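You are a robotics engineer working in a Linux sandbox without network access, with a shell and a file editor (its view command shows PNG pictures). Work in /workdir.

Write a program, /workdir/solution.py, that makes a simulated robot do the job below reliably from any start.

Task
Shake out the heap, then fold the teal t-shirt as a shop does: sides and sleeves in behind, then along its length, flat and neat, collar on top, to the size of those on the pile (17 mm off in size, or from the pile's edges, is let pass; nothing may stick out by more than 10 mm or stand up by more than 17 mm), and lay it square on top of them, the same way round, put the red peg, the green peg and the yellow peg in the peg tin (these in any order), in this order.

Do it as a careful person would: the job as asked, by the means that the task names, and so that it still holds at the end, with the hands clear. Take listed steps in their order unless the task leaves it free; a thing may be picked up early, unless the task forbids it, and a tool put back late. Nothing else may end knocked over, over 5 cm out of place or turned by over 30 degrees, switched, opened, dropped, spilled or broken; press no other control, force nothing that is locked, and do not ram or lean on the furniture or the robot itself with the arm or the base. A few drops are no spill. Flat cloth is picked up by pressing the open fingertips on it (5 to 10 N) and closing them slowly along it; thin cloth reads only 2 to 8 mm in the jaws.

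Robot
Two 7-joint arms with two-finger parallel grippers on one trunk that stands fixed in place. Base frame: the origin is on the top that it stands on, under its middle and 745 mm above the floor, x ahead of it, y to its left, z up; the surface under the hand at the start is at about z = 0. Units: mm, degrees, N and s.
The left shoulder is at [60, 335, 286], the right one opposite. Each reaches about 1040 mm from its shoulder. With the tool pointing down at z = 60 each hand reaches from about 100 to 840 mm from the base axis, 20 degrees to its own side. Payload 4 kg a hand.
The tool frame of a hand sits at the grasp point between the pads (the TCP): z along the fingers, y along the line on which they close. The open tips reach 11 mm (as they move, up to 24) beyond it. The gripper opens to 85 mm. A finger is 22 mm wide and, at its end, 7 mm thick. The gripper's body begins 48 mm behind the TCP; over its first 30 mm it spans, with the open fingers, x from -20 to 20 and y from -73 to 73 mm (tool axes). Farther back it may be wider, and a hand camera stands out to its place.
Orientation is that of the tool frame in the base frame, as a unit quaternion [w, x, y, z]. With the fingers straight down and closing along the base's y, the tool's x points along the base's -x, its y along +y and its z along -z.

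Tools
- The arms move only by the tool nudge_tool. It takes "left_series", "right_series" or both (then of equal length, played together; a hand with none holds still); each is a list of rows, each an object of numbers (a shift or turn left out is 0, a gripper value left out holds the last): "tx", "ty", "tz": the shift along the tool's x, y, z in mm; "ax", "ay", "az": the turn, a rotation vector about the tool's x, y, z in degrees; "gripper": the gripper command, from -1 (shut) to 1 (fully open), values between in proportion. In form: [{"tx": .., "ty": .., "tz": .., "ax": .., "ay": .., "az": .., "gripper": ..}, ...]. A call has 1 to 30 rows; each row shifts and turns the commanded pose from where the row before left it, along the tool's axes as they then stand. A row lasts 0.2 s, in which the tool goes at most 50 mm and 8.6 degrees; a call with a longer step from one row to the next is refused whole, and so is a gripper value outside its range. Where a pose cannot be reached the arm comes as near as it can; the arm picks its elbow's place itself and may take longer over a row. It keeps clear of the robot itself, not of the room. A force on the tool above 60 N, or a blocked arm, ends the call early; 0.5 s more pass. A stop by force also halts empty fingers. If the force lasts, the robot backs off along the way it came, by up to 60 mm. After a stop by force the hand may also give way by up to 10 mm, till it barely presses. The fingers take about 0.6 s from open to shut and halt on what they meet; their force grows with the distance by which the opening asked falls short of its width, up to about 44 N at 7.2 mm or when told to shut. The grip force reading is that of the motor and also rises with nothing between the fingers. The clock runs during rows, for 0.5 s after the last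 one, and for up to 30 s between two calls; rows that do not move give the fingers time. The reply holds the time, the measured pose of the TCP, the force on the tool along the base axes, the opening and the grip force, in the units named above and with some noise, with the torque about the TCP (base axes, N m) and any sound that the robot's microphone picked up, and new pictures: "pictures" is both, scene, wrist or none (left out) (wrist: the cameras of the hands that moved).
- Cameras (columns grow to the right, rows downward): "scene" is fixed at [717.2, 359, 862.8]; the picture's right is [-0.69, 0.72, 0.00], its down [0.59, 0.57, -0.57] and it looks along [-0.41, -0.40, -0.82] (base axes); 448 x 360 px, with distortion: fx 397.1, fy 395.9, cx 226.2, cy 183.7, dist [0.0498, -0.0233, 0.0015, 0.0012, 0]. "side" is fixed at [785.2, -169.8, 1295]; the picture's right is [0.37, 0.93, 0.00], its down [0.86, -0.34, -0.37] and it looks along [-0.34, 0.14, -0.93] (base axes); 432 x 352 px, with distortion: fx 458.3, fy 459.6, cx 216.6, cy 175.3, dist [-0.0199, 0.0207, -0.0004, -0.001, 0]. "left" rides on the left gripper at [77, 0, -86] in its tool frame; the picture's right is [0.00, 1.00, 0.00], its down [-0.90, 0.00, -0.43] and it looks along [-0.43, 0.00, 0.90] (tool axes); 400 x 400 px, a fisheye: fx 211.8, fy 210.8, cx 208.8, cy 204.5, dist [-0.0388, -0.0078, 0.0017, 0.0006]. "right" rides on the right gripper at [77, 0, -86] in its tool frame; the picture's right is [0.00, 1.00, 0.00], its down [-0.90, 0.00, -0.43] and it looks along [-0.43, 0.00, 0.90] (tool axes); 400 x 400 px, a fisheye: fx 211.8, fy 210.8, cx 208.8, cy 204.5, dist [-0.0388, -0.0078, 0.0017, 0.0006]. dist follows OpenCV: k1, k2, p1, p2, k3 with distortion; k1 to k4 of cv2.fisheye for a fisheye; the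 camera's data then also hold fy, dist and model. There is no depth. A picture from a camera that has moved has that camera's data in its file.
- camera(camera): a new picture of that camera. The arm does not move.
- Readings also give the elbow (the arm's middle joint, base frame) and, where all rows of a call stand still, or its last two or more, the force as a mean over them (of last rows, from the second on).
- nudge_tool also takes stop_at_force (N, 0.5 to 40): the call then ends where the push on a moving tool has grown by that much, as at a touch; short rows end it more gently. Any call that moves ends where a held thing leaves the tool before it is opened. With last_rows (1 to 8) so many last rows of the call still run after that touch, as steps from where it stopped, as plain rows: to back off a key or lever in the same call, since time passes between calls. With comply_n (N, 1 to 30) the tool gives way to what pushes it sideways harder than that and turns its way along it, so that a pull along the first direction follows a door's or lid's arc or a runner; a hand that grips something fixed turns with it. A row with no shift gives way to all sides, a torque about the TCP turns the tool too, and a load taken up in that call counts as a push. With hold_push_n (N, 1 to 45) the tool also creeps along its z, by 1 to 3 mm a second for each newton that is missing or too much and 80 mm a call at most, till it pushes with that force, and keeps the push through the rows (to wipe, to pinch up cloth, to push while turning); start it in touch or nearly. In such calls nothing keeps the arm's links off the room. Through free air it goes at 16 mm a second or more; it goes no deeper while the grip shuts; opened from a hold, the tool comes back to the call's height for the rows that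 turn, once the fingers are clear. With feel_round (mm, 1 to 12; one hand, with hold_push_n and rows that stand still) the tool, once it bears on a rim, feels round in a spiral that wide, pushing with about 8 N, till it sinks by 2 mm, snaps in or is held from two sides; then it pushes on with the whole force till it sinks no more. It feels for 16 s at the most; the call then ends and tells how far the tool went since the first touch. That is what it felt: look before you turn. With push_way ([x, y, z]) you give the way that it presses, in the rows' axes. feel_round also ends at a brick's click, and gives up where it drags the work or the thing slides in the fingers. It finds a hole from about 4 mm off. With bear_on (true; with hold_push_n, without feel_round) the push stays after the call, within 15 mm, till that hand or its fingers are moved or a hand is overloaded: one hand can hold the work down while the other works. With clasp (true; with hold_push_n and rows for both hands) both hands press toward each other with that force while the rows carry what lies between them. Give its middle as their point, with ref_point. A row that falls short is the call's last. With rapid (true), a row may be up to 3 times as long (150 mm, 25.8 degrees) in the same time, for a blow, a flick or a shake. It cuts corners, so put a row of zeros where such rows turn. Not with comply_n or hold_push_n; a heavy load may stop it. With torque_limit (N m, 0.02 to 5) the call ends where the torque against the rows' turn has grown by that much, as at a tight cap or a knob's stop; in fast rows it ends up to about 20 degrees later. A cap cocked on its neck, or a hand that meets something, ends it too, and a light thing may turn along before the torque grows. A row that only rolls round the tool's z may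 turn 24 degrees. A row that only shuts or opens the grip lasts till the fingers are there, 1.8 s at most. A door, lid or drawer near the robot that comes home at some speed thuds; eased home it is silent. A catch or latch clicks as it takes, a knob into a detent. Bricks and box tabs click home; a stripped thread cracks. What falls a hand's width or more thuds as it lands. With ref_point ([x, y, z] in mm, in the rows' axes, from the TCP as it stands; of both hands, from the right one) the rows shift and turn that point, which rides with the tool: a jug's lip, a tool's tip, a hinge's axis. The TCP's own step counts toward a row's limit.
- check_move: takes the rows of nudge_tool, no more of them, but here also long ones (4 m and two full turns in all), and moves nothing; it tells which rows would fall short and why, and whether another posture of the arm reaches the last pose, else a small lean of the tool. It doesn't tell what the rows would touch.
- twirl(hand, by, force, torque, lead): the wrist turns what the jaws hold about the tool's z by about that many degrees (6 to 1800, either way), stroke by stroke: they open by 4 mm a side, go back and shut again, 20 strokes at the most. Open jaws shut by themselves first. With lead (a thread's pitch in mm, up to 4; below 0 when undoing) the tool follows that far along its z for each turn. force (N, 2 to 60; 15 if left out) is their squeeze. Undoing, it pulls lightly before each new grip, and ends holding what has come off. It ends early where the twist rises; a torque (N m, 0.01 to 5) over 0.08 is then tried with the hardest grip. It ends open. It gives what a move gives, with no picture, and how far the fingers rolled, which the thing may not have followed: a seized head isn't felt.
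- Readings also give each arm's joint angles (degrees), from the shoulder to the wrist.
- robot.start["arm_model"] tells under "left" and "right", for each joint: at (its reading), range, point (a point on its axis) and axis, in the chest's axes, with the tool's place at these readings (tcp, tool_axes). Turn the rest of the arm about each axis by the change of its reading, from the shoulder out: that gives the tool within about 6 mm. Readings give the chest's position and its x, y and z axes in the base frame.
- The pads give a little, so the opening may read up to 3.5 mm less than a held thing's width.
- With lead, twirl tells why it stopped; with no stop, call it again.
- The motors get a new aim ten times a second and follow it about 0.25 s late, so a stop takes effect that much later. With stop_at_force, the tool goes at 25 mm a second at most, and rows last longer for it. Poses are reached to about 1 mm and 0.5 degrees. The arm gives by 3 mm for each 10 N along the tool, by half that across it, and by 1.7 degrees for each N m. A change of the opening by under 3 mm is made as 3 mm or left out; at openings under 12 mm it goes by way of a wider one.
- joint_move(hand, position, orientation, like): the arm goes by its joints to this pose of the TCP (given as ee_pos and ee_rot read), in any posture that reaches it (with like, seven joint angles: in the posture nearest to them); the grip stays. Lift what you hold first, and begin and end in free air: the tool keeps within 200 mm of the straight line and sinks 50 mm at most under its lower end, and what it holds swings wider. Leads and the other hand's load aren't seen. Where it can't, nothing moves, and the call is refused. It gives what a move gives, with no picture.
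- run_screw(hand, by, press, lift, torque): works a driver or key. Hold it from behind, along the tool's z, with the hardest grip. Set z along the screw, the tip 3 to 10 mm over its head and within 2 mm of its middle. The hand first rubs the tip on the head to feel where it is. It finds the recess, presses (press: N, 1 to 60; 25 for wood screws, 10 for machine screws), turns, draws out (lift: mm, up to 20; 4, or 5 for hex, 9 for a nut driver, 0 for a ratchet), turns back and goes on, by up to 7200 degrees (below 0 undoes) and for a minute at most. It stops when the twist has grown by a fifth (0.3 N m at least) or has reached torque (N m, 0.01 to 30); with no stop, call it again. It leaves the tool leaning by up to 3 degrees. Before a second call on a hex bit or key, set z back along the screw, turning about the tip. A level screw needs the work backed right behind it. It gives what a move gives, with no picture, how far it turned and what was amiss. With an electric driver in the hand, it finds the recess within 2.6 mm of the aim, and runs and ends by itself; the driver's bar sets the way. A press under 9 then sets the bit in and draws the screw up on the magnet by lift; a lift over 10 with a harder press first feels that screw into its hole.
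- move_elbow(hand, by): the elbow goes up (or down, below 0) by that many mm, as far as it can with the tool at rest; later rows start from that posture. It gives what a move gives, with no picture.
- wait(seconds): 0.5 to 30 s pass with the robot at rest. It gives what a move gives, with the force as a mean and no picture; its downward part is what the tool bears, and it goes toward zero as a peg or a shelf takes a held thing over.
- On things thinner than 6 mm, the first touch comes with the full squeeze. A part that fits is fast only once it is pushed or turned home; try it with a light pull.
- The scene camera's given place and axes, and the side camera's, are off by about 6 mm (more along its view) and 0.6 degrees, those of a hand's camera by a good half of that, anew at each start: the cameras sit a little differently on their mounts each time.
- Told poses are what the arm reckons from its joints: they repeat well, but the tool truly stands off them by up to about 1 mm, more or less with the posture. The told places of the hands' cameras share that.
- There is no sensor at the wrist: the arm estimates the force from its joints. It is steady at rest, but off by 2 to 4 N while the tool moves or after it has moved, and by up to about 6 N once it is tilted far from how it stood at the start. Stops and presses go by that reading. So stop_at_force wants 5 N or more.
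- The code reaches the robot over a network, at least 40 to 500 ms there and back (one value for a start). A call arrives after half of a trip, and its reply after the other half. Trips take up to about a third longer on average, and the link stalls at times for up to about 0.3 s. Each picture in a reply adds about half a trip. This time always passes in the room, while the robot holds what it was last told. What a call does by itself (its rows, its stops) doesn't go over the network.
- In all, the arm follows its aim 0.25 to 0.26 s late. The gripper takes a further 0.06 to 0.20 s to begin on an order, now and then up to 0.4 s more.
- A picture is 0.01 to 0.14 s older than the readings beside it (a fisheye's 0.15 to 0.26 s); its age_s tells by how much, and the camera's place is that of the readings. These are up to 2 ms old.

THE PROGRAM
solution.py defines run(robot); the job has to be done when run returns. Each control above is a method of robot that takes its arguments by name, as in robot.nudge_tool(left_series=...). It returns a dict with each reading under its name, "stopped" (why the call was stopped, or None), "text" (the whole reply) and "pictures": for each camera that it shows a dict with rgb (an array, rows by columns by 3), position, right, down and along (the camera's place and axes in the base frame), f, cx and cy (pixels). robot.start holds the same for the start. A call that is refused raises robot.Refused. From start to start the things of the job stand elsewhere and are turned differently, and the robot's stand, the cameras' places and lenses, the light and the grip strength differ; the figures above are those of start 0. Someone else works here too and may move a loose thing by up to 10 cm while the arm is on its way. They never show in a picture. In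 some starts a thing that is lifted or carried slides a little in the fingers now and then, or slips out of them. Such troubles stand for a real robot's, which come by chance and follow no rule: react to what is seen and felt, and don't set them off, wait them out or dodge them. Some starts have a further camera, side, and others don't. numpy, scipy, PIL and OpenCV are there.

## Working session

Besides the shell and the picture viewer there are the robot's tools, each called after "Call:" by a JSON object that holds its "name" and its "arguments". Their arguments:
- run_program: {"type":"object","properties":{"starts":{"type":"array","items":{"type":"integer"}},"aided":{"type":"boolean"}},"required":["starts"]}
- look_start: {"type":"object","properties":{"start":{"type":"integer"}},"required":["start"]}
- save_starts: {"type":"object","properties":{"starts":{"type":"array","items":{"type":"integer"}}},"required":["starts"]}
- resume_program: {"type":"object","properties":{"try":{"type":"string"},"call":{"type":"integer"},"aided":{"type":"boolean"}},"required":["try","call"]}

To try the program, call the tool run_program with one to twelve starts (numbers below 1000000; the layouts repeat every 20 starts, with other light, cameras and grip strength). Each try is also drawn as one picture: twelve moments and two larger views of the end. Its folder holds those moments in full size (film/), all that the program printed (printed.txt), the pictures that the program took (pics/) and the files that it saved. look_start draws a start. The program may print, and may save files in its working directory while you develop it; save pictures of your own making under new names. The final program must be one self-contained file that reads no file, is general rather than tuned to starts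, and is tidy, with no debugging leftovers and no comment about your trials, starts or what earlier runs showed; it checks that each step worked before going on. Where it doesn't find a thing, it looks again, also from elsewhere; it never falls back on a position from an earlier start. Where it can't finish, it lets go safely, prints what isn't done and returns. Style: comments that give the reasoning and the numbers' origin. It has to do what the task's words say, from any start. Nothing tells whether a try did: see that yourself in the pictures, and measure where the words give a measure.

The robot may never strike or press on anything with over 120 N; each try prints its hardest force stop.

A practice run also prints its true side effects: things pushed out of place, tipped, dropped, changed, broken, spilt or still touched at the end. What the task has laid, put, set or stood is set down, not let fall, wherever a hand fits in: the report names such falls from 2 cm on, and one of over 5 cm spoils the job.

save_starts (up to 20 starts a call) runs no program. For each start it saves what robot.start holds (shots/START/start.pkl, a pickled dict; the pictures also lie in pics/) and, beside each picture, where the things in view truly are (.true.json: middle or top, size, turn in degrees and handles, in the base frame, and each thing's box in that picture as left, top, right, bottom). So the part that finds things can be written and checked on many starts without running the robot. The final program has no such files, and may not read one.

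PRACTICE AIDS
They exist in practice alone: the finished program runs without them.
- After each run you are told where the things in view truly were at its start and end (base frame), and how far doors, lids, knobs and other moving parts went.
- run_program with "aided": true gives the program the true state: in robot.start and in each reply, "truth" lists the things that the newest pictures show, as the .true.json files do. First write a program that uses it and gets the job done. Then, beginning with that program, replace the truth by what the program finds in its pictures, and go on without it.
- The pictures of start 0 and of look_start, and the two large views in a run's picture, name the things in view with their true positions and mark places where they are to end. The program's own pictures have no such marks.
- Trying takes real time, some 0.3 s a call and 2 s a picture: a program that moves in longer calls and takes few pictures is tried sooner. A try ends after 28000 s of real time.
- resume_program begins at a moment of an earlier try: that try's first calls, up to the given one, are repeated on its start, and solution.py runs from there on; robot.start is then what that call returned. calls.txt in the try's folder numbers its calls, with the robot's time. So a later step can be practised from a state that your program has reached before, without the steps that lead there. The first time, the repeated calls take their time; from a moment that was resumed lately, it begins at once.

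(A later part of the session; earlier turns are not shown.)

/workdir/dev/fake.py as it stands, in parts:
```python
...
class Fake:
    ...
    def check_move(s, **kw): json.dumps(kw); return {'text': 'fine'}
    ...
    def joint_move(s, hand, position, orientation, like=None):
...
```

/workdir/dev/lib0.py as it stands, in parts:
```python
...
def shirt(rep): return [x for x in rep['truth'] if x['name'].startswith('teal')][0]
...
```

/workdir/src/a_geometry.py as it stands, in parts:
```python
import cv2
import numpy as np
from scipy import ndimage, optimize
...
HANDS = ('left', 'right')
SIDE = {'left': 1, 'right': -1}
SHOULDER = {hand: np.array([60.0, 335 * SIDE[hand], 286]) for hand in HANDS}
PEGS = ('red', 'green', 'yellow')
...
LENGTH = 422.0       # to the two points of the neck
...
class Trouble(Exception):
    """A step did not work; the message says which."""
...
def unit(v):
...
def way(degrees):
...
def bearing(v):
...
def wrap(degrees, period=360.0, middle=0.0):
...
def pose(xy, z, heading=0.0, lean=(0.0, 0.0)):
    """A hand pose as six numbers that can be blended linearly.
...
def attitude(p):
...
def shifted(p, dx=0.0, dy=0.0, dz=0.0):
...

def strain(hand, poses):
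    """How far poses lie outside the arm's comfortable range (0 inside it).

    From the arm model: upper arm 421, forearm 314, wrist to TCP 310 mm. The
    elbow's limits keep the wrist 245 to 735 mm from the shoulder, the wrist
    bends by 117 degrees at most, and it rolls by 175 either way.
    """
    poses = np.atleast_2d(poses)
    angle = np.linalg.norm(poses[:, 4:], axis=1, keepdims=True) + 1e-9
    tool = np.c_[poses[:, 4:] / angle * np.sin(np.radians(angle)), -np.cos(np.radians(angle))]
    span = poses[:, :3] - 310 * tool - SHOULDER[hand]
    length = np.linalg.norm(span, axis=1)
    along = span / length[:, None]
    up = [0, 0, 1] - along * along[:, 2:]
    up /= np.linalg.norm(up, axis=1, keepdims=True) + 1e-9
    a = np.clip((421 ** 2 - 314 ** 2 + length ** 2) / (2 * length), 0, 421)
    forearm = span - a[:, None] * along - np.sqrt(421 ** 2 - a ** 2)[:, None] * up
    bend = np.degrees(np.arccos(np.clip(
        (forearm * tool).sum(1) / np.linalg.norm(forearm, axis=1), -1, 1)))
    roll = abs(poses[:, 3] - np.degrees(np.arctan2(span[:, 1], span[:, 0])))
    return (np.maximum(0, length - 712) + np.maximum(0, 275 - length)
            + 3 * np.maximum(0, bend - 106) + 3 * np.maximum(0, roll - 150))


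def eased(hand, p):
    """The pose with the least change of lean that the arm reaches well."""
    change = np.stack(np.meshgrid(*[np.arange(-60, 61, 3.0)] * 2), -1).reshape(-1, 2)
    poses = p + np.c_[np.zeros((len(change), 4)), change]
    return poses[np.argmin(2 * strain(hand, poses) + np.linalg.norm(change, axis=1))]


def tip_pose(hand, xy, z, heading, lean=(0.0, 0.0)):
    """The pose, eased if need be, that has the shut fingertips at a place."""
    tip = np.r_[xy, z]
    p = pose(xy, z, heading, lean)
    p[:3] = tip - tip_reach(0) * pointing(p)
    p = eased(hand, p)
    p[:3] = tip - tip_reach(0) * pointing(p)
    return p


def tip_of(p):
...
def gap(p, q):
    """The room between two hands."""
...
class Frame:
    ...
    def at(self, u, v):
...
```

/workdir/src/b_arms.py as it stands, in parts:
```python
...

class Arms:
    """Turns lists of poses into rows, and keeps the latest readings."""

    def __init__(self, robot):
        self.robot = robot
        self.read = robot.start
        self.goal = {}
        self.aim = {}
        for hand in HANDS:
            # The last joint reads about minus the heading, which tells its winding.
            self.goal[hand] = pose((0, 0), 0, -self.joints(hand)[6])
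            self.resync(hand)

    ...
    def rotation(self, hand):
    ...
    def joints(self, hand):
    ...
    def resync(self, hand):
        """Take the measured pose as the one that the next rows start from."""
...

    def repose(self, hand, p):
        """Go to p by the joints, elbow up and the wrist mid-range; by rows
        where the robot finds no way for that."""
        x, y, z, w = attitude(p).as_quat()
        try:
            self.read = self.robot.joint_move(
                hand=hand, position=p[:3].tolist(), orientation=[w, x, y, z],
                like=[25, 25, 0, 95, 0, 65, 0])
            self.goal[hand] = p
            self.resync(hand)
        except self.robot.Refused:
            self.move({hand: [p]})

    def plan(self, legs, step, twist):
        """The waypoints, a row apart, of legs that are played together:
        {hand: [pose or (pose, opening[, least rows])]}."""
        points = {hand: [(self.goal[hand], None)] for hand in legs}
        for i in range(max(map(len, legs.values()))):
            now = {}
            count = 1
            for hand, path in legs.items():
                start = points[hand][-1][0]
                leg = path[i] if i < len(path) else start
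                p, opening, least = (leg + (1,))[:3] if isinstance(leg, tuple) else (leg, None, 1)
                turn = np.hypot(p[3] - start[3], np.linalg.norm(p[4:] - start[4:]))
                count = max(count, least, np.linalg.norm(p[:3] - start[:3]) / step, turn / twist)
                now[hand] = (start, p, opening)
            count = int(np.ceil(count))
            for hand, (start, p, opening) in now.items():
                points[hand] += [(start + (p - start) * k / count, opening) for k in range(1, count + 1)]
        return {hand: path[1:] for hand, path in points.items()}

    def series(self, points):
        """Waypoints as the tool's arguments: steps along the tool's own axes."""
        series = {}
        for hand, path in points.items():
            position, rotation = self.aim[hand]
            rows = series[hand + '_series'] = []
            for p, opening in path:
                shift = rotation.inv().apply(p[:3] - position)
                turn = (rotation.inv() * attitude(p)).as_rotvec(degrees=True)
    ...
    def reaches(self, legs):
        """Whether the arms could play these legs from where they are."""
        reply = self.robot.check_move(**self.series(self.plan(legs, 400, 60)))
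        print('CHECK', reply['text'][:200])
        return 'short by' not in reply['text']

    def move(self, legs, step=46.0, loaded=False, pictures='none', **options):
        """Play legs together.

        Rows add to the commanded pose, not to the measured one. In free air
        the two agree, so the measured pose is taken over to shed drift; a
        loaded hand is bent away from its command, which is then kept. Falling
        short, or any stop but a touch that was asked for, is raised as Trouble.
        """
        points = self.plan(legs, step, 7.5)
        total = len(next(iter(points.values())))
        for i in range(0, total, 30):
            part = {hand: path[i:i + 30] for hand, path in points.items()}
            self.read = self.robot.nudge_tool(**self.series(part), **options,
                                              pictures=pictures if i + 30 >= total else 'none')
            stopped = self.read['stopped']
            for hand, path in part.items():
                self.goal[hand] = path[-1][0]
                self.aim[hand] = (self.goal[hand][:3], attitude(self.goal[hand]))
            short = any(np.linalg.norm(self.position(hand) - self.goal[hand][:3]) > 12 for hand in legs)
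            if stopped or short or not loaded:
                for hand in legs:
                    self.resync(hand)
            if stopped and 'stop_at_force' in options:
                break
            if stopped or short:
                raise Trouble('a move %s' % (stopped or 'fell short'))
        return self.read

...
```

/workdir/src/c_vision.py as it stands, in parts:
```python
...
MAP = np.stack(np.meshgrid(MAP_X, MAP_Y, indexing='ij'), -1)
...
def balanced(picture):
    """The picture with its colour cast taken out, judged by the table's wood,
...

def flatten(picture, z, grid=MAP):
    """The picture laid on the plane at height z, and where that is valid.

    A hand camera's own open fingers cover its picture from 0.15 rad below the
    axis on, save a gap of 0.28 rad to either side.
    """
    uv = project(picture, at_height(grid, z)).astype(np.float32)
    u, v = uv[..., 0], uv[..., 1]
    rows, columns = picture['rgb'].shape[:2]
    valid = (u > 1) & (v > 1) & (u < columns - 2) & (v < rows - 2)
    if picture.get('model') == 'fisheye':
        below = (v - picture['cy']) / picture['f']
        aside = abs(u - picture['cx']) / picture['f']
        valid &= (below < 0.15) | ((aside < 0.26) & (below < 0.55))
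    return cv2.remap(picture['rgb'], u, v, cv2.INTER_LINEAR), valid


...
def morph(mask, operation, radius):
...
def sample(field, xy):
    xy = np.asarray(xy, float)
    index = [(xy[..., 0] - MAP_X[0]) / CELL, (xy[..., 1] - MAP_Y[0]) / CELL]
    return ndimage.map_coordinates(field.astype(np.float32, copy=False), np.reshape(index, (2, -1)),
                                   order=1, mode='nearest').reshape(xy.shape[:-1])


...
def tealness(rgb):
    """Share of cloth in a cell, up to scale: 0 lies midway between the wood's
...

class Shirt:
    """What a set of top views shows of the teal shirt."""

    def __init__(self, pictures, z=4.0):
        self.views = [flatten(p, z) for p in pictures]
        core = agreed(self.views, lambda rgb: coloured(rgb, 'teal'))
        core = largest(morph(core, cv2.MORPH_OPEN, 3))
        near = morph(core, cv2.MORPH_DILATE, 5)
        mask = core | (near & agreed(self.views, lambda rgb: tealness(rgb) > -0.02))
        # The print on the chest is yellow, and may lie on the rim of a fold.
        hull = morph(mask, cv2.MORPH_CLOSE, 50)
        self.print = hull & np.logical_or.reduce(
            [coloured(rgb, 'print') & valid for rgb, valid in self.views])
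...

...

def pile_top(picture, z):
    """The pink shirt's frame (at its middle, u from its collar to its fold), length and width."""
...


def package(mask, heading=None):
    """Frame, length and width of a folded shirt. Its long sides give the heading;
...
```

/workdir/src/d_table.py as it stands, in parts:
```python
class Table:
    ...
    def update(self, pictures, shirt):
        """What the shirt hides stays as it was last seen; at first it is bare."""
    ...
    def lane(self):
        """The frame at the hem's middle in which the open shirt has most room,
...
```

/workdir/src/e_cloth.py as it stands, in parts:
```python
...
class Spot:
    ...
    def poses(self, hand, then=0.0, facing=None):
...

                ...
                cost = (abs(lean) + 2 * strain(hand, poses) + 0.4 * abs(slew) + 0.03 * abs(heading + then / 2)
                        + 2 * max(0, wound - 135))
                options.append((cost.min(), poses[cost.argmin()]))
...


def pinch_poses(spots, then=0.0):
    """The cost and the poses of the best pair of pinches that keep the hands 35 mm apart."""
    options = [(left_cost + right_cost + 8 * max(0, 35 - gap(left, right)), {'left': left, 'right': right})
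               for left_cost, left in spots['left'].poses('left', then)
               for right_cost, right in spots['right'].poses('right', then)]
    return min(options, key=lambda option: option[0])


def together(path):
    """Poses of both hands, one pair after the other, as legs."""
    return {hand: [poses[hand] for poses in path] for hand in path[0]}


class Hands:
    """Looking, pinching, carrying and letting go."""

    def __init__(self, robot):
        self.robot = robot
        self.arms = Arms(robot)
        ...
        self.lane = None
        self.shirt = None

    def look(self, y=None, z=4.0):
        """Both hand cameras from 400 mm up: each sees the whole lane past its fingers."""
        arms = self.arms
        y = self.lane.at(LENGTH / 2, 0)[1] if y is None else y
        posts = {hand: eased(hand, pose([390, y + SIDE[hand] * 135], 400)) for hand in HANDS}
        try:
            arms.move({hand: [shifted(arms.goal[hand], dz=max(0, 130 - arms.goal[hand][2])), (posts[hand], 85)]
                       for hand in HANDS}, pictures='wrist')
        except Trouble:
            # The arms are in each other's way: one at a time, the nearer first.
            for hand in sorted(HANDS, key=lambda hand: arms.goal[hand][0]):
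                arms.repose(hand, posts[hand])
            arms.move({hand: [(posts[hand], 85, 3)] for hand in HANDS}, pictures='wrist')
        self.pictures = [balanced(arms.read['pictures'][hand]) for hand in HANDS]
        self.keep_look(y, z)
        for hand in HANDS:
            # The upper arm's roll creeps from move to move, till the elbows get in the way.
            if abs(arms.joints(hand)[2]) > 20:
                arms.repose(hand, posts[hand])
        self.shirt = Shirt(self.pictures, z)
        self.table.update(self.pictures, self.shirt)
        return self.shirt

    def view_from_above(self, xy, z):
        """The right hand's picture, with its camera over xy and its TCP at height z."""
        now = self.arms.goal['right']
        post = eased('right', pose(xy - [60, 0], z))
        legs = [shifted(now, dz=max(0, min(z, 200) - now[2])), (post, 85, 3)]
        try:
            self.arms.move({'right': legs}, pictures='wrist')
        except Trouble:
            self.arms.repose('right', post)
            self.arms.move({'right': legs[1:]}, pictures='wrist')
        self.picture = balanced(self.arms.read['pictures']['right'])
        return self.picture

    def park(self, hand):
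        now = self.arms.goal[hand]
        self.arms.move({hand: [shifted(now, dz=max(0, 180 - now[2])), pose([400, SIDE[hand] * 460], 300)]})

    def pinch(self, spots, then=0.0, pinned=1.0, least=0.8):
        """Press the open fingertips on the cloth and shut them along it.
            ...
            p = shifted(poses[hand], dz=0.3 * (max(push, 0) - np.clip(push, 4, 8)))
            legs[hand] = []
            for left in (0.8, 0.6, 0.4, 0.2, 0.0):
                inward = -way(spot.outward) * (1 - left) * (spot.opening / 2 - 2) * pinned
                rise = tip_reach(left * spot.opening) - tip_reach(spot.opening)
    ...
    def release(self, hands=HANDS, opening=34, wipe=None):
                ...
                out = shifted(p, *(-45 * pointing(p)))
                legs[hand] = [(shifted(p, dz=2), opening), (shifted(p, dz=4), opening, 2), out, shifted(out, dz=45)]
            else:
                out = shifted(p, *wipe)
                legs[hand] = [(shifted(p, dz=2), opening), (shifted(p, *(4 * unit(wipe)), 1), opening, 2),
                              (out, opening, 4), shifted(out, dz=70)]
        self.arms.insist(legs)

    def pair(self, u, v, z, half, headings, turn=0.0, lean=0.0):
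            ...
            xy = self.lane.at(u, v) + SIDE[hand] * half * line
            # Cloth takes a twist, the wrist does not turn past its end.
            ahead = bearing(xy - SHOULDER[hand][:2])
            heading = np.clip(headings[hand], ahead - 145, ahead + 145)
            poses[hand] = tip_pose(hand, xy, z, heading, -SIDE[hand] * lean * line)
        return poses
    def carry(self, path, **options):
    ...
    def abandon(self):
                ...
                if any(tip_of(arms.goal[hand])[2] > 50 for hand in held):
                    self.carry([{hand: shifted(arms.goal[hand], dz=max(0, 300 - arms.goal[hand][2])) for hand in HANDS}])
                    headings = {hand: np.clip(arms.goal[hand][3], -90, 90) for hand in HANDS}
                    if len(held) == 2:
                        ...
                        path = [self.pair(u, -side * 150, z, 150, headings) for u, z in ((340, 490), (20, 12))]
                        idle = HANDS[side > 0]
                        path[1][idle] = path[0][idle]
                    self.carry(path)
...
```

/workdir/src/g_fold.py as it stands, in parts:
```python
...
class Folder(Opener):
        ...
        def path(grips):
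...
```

```bash
cd /workdir; cp -r src old/src_008; ls runs/008_start1/pics | head -5; python3 - <<'E'
def sub(p, old, new, count=1):
    s=open(p).read(); assert old in s, (p, old); open(p,'w').write(s.replace(old,new,count))
def between(p, a, b, new):
    s=open(p).read(); i=s.index(a); j=s.index(b,i) if b else len(s); open(p,'w').write(s[:i]+new+s[j:])
G='src/a_geometry.py'
sub(G,"import cv2\n","import itertools\nfrom contextlib import suppress\n\nimport cv2\n")
between(G,"def strain(","def eased(",'''def strain(hand, poses):
    """How far poses lie outside the arm's comfortable range (0 inside it).

    From the arm model: upper arm 421, forearm 314, wrist to TCP 310 mm. The
    elbow's limits keep the wrist 245 to 735 mm from the shoulder, and the wrist
    bends by 117 degrees at most. The other arm fills 230 mm round its shoulder.
    """
    poses = np.atleast_2d(poses)
    angle = np.linalg.norm(poses[:, 4:], axis=1, keepdims=True) + 1e-9
    tool = np.c_[poses[:, 4:] / angle * np.sin(np.radians(angle)), -np.cos(np.radians(angle))]
    wrist = poses[:, :3] - 310 * tool
    span = wrist - SHOULDER[hand]
    length = np.linalg.norm(span, axis=1)
    along = span / length[:, None]
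    up = [0, 0, 1] - along * along[:, 2:]
    up /= np.linalg.norm(up, axis=1, keepdims=True) + 1e-9
    a = np.clip((421 ** 2 - 314 ** 2 + length ** 2) / (2 * length), 0, 421)
    forearm = span - a[:, None] * along - np.sqrt(421 ** 2 - a ** 2)[:, None] * up
    bend = np.degrees(np.arccos(np.clip(
        (forearm * tool).sum(1) / np.linalg.norm(forearm, axis=1), -1, 1)))
    return (np.maximum(0, length - 712) + np.maximum(0, 275 - length) + 3 * np.maximum(0, bend - 106)
            + np.maximum(0, 230 - np.linalg.norm(wrist - SHOULDER[OTHER[hand]], axis=1)))


def unwound(hand, xy, heading, roll=158):
    """The nearest heading that keeps the wrist's roll off its end at 175 degrees."""
    ahead = bearing(np.asarray(xy)[:2] - SHOULDER[hand][:2])
    return float(np.clip(heading, ahead - roll, ahead + roll))


''')
sub(G,"SHOULDER = {","OTHER = {'left': 'right', 'right': 'left'}\nSHOULDER = {")
sub(G,'''    """The pose, eased if need be, that has the shut fingertips at a place."""
    tip = np.r_[xy, z]
    p = pose(xy, z, heading, lean)''','''    """The pose that has the shut fingertips at a place. Cloth takes a twist,
    so heading and lean give way where the arm needs it."""
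    tip = np.r_[xy, z]
    p = pose(xy, z, unwound(hand, xy, heading), lean)''')

A='src/b_arms.py'
sub(A,'''            # The last joint reads about minus the heading, which tells its winding.
            self.goal[hand] = pose((0, 0), 0, -self.joints(hand)[6])''','''            # The last joint's reading tells which way round the heading is wound.
            self.goal[hand] = pose((0, 0), 0, -SIDE[hand] * self.joints(hand)[6])''')
between(A,"    def repose(","    def plan(",'''    def repose(self, hand, p):
        """Go to p by the joints, elbow up and the wrist mid-range, if the robot finds a way."""
        x, y, z, w = attitude(p).as_quat()
        try:
            self.read = self.robot.joint_move(
                hand=hand, position=p[:3].tolist(), orientation=[w, x, y, z], like=[25, 25, 0, 95, 0, 65, 0])
        except self.robot.Refused:
            return False
        self.goal[hand] = p
        self.resync(hand)
        return not self.read['stopped']

    def untangle(self):
        """Bring both hands home when the arms are in each other's way. A joint
        move may sink by 50 mm, so it starts no lower than 170."""
        waiting = list(HANDS)
        for forward, aside, up in [(0, 0, 90), (0, 120, 40), (90, 0, 40), (-90, 60, 40)] * 2:
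            for hand in waiting:
                p = shifted(self.goal[hand], forward, SIDE[hand] * aside, up)
                p[0], p[2] = np.clip(p[0], 220, 640), min(p[2], 420)
                with suppress(Trouble):
                    self.move({hand: [eased(hand, p)]})
            for hand in waiting * 2:
                if hand in waiting and self.goal[hand][2] > 170 and self.repose(hand, HOME[hand]):
                    waiting.remove(hand)
            if not waiting:
                return
        raise Trouble('the arms are stuck')

    def travel(self, posts, pictures='none'):
        """Take empty hands to poses in free air, first up over all that is on the table."""
        def legs():
            return {hand: [eased(hand, shifted(self.goal[hand], dz=max(0, 150 - self.goal[hand][2]))), (post, 85)]
                    for hand, post in posts.items()}

        try:
            self.move(legs(), pictures=pictures)
        except Trouble:
            self.untangle()
            self.move(legs(), pictures=pictures)

''')
sub(A,"class Arms:","HOME = {hand: pose([400, SIDE[hand] * 440], 320) for hand in HANDS}\n\n\nclass Arms:")
sub(A,"""        reply = self.robot.check_move(**self.series(self.plan(legs, 400, 60)))
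        print('CHECK', reply['text'][:200])
        return 'short by' not in reply['text']
""","""        return 'short by' not in self.robot.check_move(**self.series(self.plan(legs, 400, 60)))['text']
""")
sub(A,"""        total = len(next""","""        if pictures == 'wrist':
            # The arm lags by 0.25 s and the picture by as much again: stand still for it.
            points = {hand: path + path[-1:] * 2 for hand, path in points.items()}
        total = len(next""")

C='src/c_vision.py'
sub(C,"ndimage.map_coordinates(field.astype(np.float32, copy=False), np.reshape(index, (2, -1)),\n                                   order=1,","ndimage.map_coordinates(field.astype(np.float32, copy=False), np.reshape(index, (2, -1)),\n                                   output=float, order=1,")
sub(C,"def flatten(picture",'''def corrected(picture, rotation, error):
    """A hand camera's picture with its place put right. error is by how much it
    displaces things 480 mm away (tool axes); the told errors of place and of
    axes weigh about the same there, so half is laid to each."""
    half = rotation.apply(error) / 2
    tilt = Rotation.from_rotvec(np.cross(half, rotation.apply([0, 0, 1])) / 480)
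    axes = {name: tilt.apply(np.array(picture[name], float)) for name in ('right', 'down', 'along')}
    return dict(picture, position=picture['position'] - half, **axes)


def flatten(picture''')
sub(C,'''class Shirt:
    """What a set of top views shows of the teal shirt."""

    def __init__(self, pictures, z=4.0):''','''def displacement(first, second):
    """By how much things lie shifted in the second of two pictures from one place."""
    (a, a_valid), (b, b_valid) = (flatten(picture, 20) for picture in (first, second))
    a, b = (cv2.GaussianBlur(tealness(rgb), (0, 0), 2.5) for rgb in (a, b))
    near = np.linalg.norm(MAP - first['position'][:2], axis=-1) < 300
    cells = morph(a_valid & b_valid & near, cv2.MORPH_ERODE, 30) & (np.hypot(*np.gradient(a)) > 0.004)
    if cells.sum() < 200:
        return np.zeros(2)
    return optimize.least_squares(lambda q: sample(b, MAP[cells] + q[:2]) - a[cells] + q[2] / 100,
                                  np.zeros(3), loss='soft_l1', f_scale=0.02).x[:2]


def relief(pictures, frame, floor):
    """The height of what lies round a frame's origin, in steps of 1 mm: at each
    cell the plane on which the grain of the cloth agrees best between the pictures."""
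    grid = frame.at(*np.meshgrid(np.arange(-135, 135.0), np.arange(-115, 115.0), indexing='ij'))
    levels = np.arange(floor - 15, floor + 65)
    scores = []
    for z in levels:
        grains = []
        for picture in pictures:
            rgb, valid = flatten(picture, z, grid)
            light = np.log(rgb.astype(np.float32).sum(-1) + 20)
            grain = cv2.GaussianBlur(light, (0, 0), 0.9) - cv2.GaussianBlur(light, (0, 0), 4)
            grains.append(valid * grain / np.sqrt(cv2.GaussianBlur(grain ** 2, (0, 0), 4) + 1e-5))
        scores.append(cv2.GaussianBlur(sum(a * b for a, b in itertools.combinations(grains, 2)), (0, 0), 5))
    heights = levels[ndimage.gaussian_filter1d(np.array(scores), 1, axis=0).argmax(0)]
    return grid, ndimage.median_filter(heights, 9)


class Shirt:
    """What a set of top views shows of the teal shirt, whose outline lies at about
    height z. It is cut from its background at a level of tealness."""

    def __init__(self, pictures, z=4.0, level=-0.02):''')
sub(C,"tealness(rgb) > -0.02","tealness(rgb) > level")
between(C,"def pile_top(","def package(","")

E='src/e_cloth.py'
sub(E,"""                        + 2 * max(0, wound - 135))""","""                        + 2 * max(0, wound - 135) + 6 * abs(heading - unwound(hand, self.xy, heading, 150)))""")
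between(E,"def pinch_poses(","def together(",'''def pinch_poses(spots, then=0.0):
    """The cost and the poses of the best pinches that keep the hands 35 mm apart."""
    options = []
    for choice in itertools.product(*(spot.poses(hand, then) for hand, spot in spots.items())):
        costs, poses = zip(*choice)
        crowded = max(0, 35 - gap(*poses)) if len(poses) == 2 else 0
        options.append((sum(costs) + 8 * crowded, dict(zip(spots, poses))))
    return min(options, key=lambda option: option[0])


def wiped(hand, p, wipe):
    """Poses that draw the fingertips along the cloth from p, and then lift them."""
    tip = tip_of(p)
    out = tip_pose(hand, tip[:2] + wipe, tip[2], p[3], p[4:])
    return out, eased(hand, shifted(out, dz=70))


''')
between(E,"        self.shirt = None\n","    def pinch(",'''        self.shirt = None
        self.pictures = []
        self.errors = {hand: np.zeros(3) for hand in HANDS}

    def photo(self, hand):
        return corrected(balanced(self.arms.read['pictures'][hand]), self.arms.rotation(hand), self.errors[hand])

    def calibrate(self, y):
        """Turned about the upright through its own lens, a hand camera must see
        the same table. By how much it does not, tells how far off it sits."""
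        shots, turns = [], []
        for heading in (55, -55):
            self.arms.travel({hand: pose([465, y + SIDE[hand] * 115] - 77 * way(heading), 400, heading)
                              for hand in HANDS}, 'wrist')
            shots.append({hand: self.photo(hand) for hand in HANDS})
            turns.append(attitude(pose((0, 0), 0, heading)).as_matrix()[:2, :2])
        for hand in HANDS:
            error = np.linalg.solve(turns[1] - turns[0], displacement(shots[0][hand], shots[1][hand]))
            if np.linalg.norm(error) < 16:
                self.errors[hand][:2] += error

    def look(self, y=None, z=4.0):
        """Both hand cameras from 400 mm up: each sees the whole lane past its fingers."""
        arms = self.arms
        y = self.lane.at(LENGTH / 2, 0)[1] if y is None else y
        posts = {hand: eased(hand, pose([390, y + SIDE[hand] * 135], 400)) for hand in HANDS}
        arms.travel(posts, 'wrist')
        self.pictures = [self.photo(hand) for hand in HANDS]
        for hand in HANDS:
            # The upper arm's roll creeps from move to move, till the elbows get in the way.
            if abs(arms.joints(hand)[2]) > 20:
                arms.repose(hand, posts[hand])
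        self.shirt = Shirt(self.pictures, z)
        self.table.update(self.pictures, self.shirt)

    def view_from_above(self, xy, z):
        """The right hand's picture, with its camera over xy and its TCP at height z."""
        self.arms.travel({'right': eased('right', pose(xy - [70, 0], z))}, 'wrist')
        self.picture = self.photo('right')
        return self.picture

    def park(self, hand):
        self.arms.travel({hand: HOME[hand]})

''')
sub(E,"""            legs[hand] = []
            for left in (0.8, 0.6, 0.4, 0.2, 0.0):
                inward = -way(spot.outward) * (1""","""            closing = way(wrap(p[3] + 90, 180, middle=spot.outward))
            legs[hand] = []
            for left in (0.8, 0.6, 0.4, 0.2, 0.0):
                inward = -closing * (1""")
sub(E,"""                legs[hand] = [(shifted(p, dz=2), opening), (shifted(p, dz=4), opening, 2), out, shifted(out, dz=45)]
            else:
                out = shifted(p, *wipe)
                legs[hand] = [(shifted(p, dz=2), opening), (shifted(p, *(4 * unit(wipe)), 1), opening, 2),
                              (out, opening, 4), shifted(out, dz=70)]""","""                legs[hand] = [(shifted(p, dz=2), opening), (shifted(p, dz=4), opening, 2), out,
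                              eased(hand, shifted(out, dz=45))]
            else:
                out, up = wiped(hand, p, wipe)
                legs[hand] = [(shifted(p, dz=2), opening), (shifted(p, *(4 * unit(wipe)), 1), opening, 2),
                              (out, opening, 4), up]""")
sub(E,"""            # Cloth takes a twist, the wrist does not turn past its end.
            ahead = bearing(xy - SHOULDER[hand][:2])
            heading = np.clip(headings[hand], ahead - 145, ahead + 145)
            poses[hand] = tip_pose(hand, xy, z, heading, -SIDE[hand] * lean * line)""","""            poses[hand] = tip_pose(hand, xy, z, unwound(hand, xy, headings[hand], 145), -SIDE[hand] * lean * line)""")
sub(E,"""                    self.carry([{hand: shifted(arms.goal[hand], dz=max(0, 300 - arms.goal[hand][2])) for hand in HANDS}])
""","""                    self.carry([{hand: eased(hand, shifted(p, dz=max(0, 300 - p[2]))) for hand, p in arms.goal.items()}])
""")
sub(E,"""                        idle = HANDS[side > 0]
""","""                        idle = OTHER[held[0]]
""")
E
grep -n "V\.get\|V\[\|print(\|keep_" src/*.py | cut -c1-170
```

```text
000_left.json
000_left.png
000_right.json
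000_right.png
000_scene.json
src/e_cloth.py:200:                print(trouble)
src/f_open.py:17:        for count in range(V.get('passes', 20)):
src/f_open.py:28:                print('lie', round(miss, 1), {k: round(v) for k, v in faults.items()}, face, whole, ready, flat)
src/f_open.py:29:                if ready and flat and (history[-1:] == ['shoulders'] or not V.get('shoulders')):
src/f_open.py:49:                print(trouble)
src/f_open.py:88:        grips = self.pinch(held, then, pinned=V.get('hem_pinned', 0.5), least=2.3)
src/f_open.py:93:        self.keep_picture('hanging', picture)
src/f_open.py:94:        print('hem pass', round(then), wanted, wrong, self.print_shows(picture))
src/f_open.py:98:        self.carry([self.pair(LENGTH + V.get('beyond', 65), 0, 410, half, headings, lean=15), self.pair(100, 0, 40, half, headings),
src/f_open.py:113:            start = frame.at(300, SIDE[hand] * V.get('shoulder_v', 125))
src/f_open.py:177:        print('half', half)
src/f_open.py:226:        self.release(wipe=None if outward is None or V.get('no_wipe') else wipe * outward)
src/g_fold.py:20:        print('pile', self.pile.origin, found[0].heading, length, width)
src/g_fold.py:55:        far = best([(u, 0.15 * abs(u - V.get('sleeve', 340))) for u in range(280, 371, 10)])
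src/g_fold.py:57:        for extra, near in ((0, best([(22, 0), (34, 6), (50, 20)])), (V.get('corner', 60), self.corner_spot(frame, WIDTH, side))):
src/g_fold.py:72:                ends[hand] = side * frame.local(tip_of(grips[hand]))[1] - (line(u) - radii[hand] + V.get('loop', 8))
src/g_fold.py:73:            print('side', side, {hand: (frame.local(s.xy), line(frame.local(s.xy)[0])) for hand, s in spots.items()}, radii, ends)
src/g_fold.py:74:            return self.turn_over(grips, -out, radii, ends, V.get('height', 18), V.get('lean', 40))
src/g_fold.py:85:        self.release(opening=30, wipe=-V['wipe'] * out if V.get('wipe') else None)
src/g_fold.py:96:                print(missed)
src/g_fold.py:107:        first = V.get('first', -1)
src/g_fold.py:110:        print('edges', self.strip_edges(frame, 1).round(), self.strip_edges(frame, -1).round())
src/g_fold.py:114:        print('edges', self.strip_edges(frame, 1).round(), self.strip_edges(frame, -1).round())
src/g_fold.py:128:        print('strip', frame.origin, frame.heading, length, width)
src/g_fold.py:130:        spots = self.end_spots(frame, V.get('open2', 46), V.get('bite2', 14), 1.5, 72)
src/g_fold.py:132:        line = length / 2 - self.length - V.get('allow', 20)
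src/g_fold.py:139:        print('length', line, radii, ends, pull)
src/g_fold.py:141:        self.carry([drawn] + self.turn_over(drawn, -out, radii, ends, V.get('height2', 14), V.get('lean2', 10)), step=30)
src/g_fold.py:143:        self.release(opening=30, wipe=-V.get('wipe2', 45) * out if V.get('wipe2', 45) else None)
src/g_fold.py:154:        first = -self.length / 2 - V.get('over', 20)
src/g_fold.py:155:        last = start - length / 2 + self.length / 2 + (length - self.length) / 2 + V.get('drag', 8)
src/g_fold.py:159:               over(self.pile, last - 30, PILE_TOP + 40), over(self.pile, last, PILE_TOP + V.get('height3', 14))]
src/g_fold.py:164:        print('package', frame.origin, frame.heading, length, width)
src/g_fold.py:165:        opening = V.get('wide', 56)
src/g_fold.py:166:        spots = self.end_spots(frame, opening, opening / 2 - 12, 3, V.get('v', 70))
src/g_fold.py:173:        self.release(opening=40, wipe=V.get('wipe3', 40) * way(self.pile.heading) if V.get('wipe3', 40) else None)
src/h_pegs.py:104:                print(trouble)
src/h_pegs.py:117:        print('peg', name, peg.origin, peg.heading)
src/h_pegs.py:153:        self.keep_picture('carry', picture)
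src/h_pegs.py:157:        print('tin', self.tin.origin, self.tin.heading, tin.origin, tin.heading)
src/h_pegs.py:165:        print('slid', slid, 'slot', slot, taken)
src/h_pegs.py:182:            print(trouble)
src/i_job.py:18:        print('lane', self.lane.origin, self.lane.heading)
```

```bash
cd /workdir && ls -la . src dev old && wc -l src/*.py && cat dev/build.sh
```

```text
.:
total 120
drwxr-xr-x 10 agent agent  4096 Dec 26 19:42 .
drwxr-xr-x 22 root  root   4096 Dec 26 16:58 ..
drwxr-xr-x  2 agent agent  4096 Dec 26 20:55 dev
drwxr-xr-x  4 agent agent  4096 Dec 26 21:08 old
drwxr-xr-x  2 agent agent  4096 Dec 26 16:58 pics
drwxr-xr-x 55 agent agent  4096 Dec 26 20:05 runs
drwxr-xr-x 22 agent agent  4096 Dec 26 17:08 shots
-rw-r--r--  1 agent agent 75347 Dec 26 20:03 solution.py
drwxr-xr-x  2 agent agent  4096 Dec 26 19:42 src
drwxr-xr-x  3 agent agent  4096 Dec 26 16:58 start0
drwxr-xr-x  2 agent agent  4096 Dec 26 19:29 view

dev:
total 92
drwxr-xr-x  2 agent agent 4096 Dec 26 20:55 .
drwxr-xr-x 10 agent agent 4096 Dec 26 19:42 ..
-rwxr-xr-x  1 agent agent  108 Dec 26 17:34 build.sh
-rw-r--r--  1 agent agent 1260 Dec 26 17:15 cam0.py
-rw-r--r--  1 agent agent  774 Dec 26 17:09 e1.py
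-rw-r--r--  1 agent agent 3277 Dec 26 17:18 e2.py
-rw-r--r--  1 agent agent 6535 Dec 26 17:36 e3.py
-rw-r--r--  1 agent agent 1477 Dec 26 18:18 e4.py
-rw-r--r--  1 agent agent 3300 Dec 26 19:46 e5.py
-rw-r--r--  1 agent agent 2942 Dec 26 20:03 e6.py
-rw-r--r--  1 agent agent 2246 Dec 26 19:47 fake.py
-rw-r--r--  1 agent agent 2501 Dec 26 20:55 fin.py
-rw-r--r--  1 agent agent 3292 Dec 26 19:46 harness.py
-rw-r--r--  1 agent agent 1627 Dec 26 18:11 lays.py
-rwxr-xr-x  1 agent agent  281 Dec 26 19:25 lg.sh
-rw-r--r--  1 agent agent 4501 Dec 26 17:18 lib0.py
-rw-r--r--  1 agent agent 1006 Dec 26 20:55 meas.py
-rw-r--r--  1 agent agent 1181 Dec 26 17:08 mont.py
-rw-r--r--  1 agent agent  728 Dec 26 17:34 reach.py
-rw-r--r--  1 agent agent  845 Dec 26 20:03 rows.py
-rw-r--r--  1 agent agent  906 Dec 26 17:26 sheet.py

old:
total 16
drwxr-xr-x  4 agent agent 4096 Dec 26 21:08 .
drwxr-xr-x 10 agent agent 4096 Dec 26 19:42 ..
drwxr-xr-x  2 agent agent 4096 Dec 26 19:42 src_005
drwxr-xr-x  2 agent agent 4096 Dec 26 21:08 src_008

src:
total 104
drwxr-xr-x  2 agent agent  4096 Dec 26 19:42 .
drwxr-xr-x 10 agent agent  4096 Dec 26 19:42 ..
-rw-r--r--  1 agent agent  5602 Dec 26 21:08 a_geometry.py
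-rw-r--r--  1 agent agent  8341 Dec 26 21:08 b_arms.py
-rw-r--r--  1 agent agent 14591 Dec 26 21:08 c_vision.py
-rw-r--r--  1 agent agent  3293 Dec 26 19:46 d_table.py
-rw-r--r--  1 agent agent  9644 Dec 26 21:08 e_cloth.py
-rw-r--r--  1 agent agent 12799 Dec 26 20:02 f_open.py
-rw-r--r--  1 agent agent  9225 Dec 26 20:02 g_fold.py
-rw-r--r--  1 agent agent  9056 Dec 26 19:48 h_pegs.py
-rw-r--r--  1 agent agent   851 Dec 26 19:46 i_job.py
  159 src/a_geometry.py
  176 src/b_arms.py
  311 src/c_vision.py
   57 src/d_table.py
  200 src/e_cloth.py
  231 src/f_open.py
  176 src/g_fold.py
  182 src/h_pegs.py
   18 src/i_job.py
 1510 total
#!/bin/bash
cd /workdir; cat src/[a-z]_*.py dev/harness.py "$@" > solution.py; python3 -c "import solution"
```

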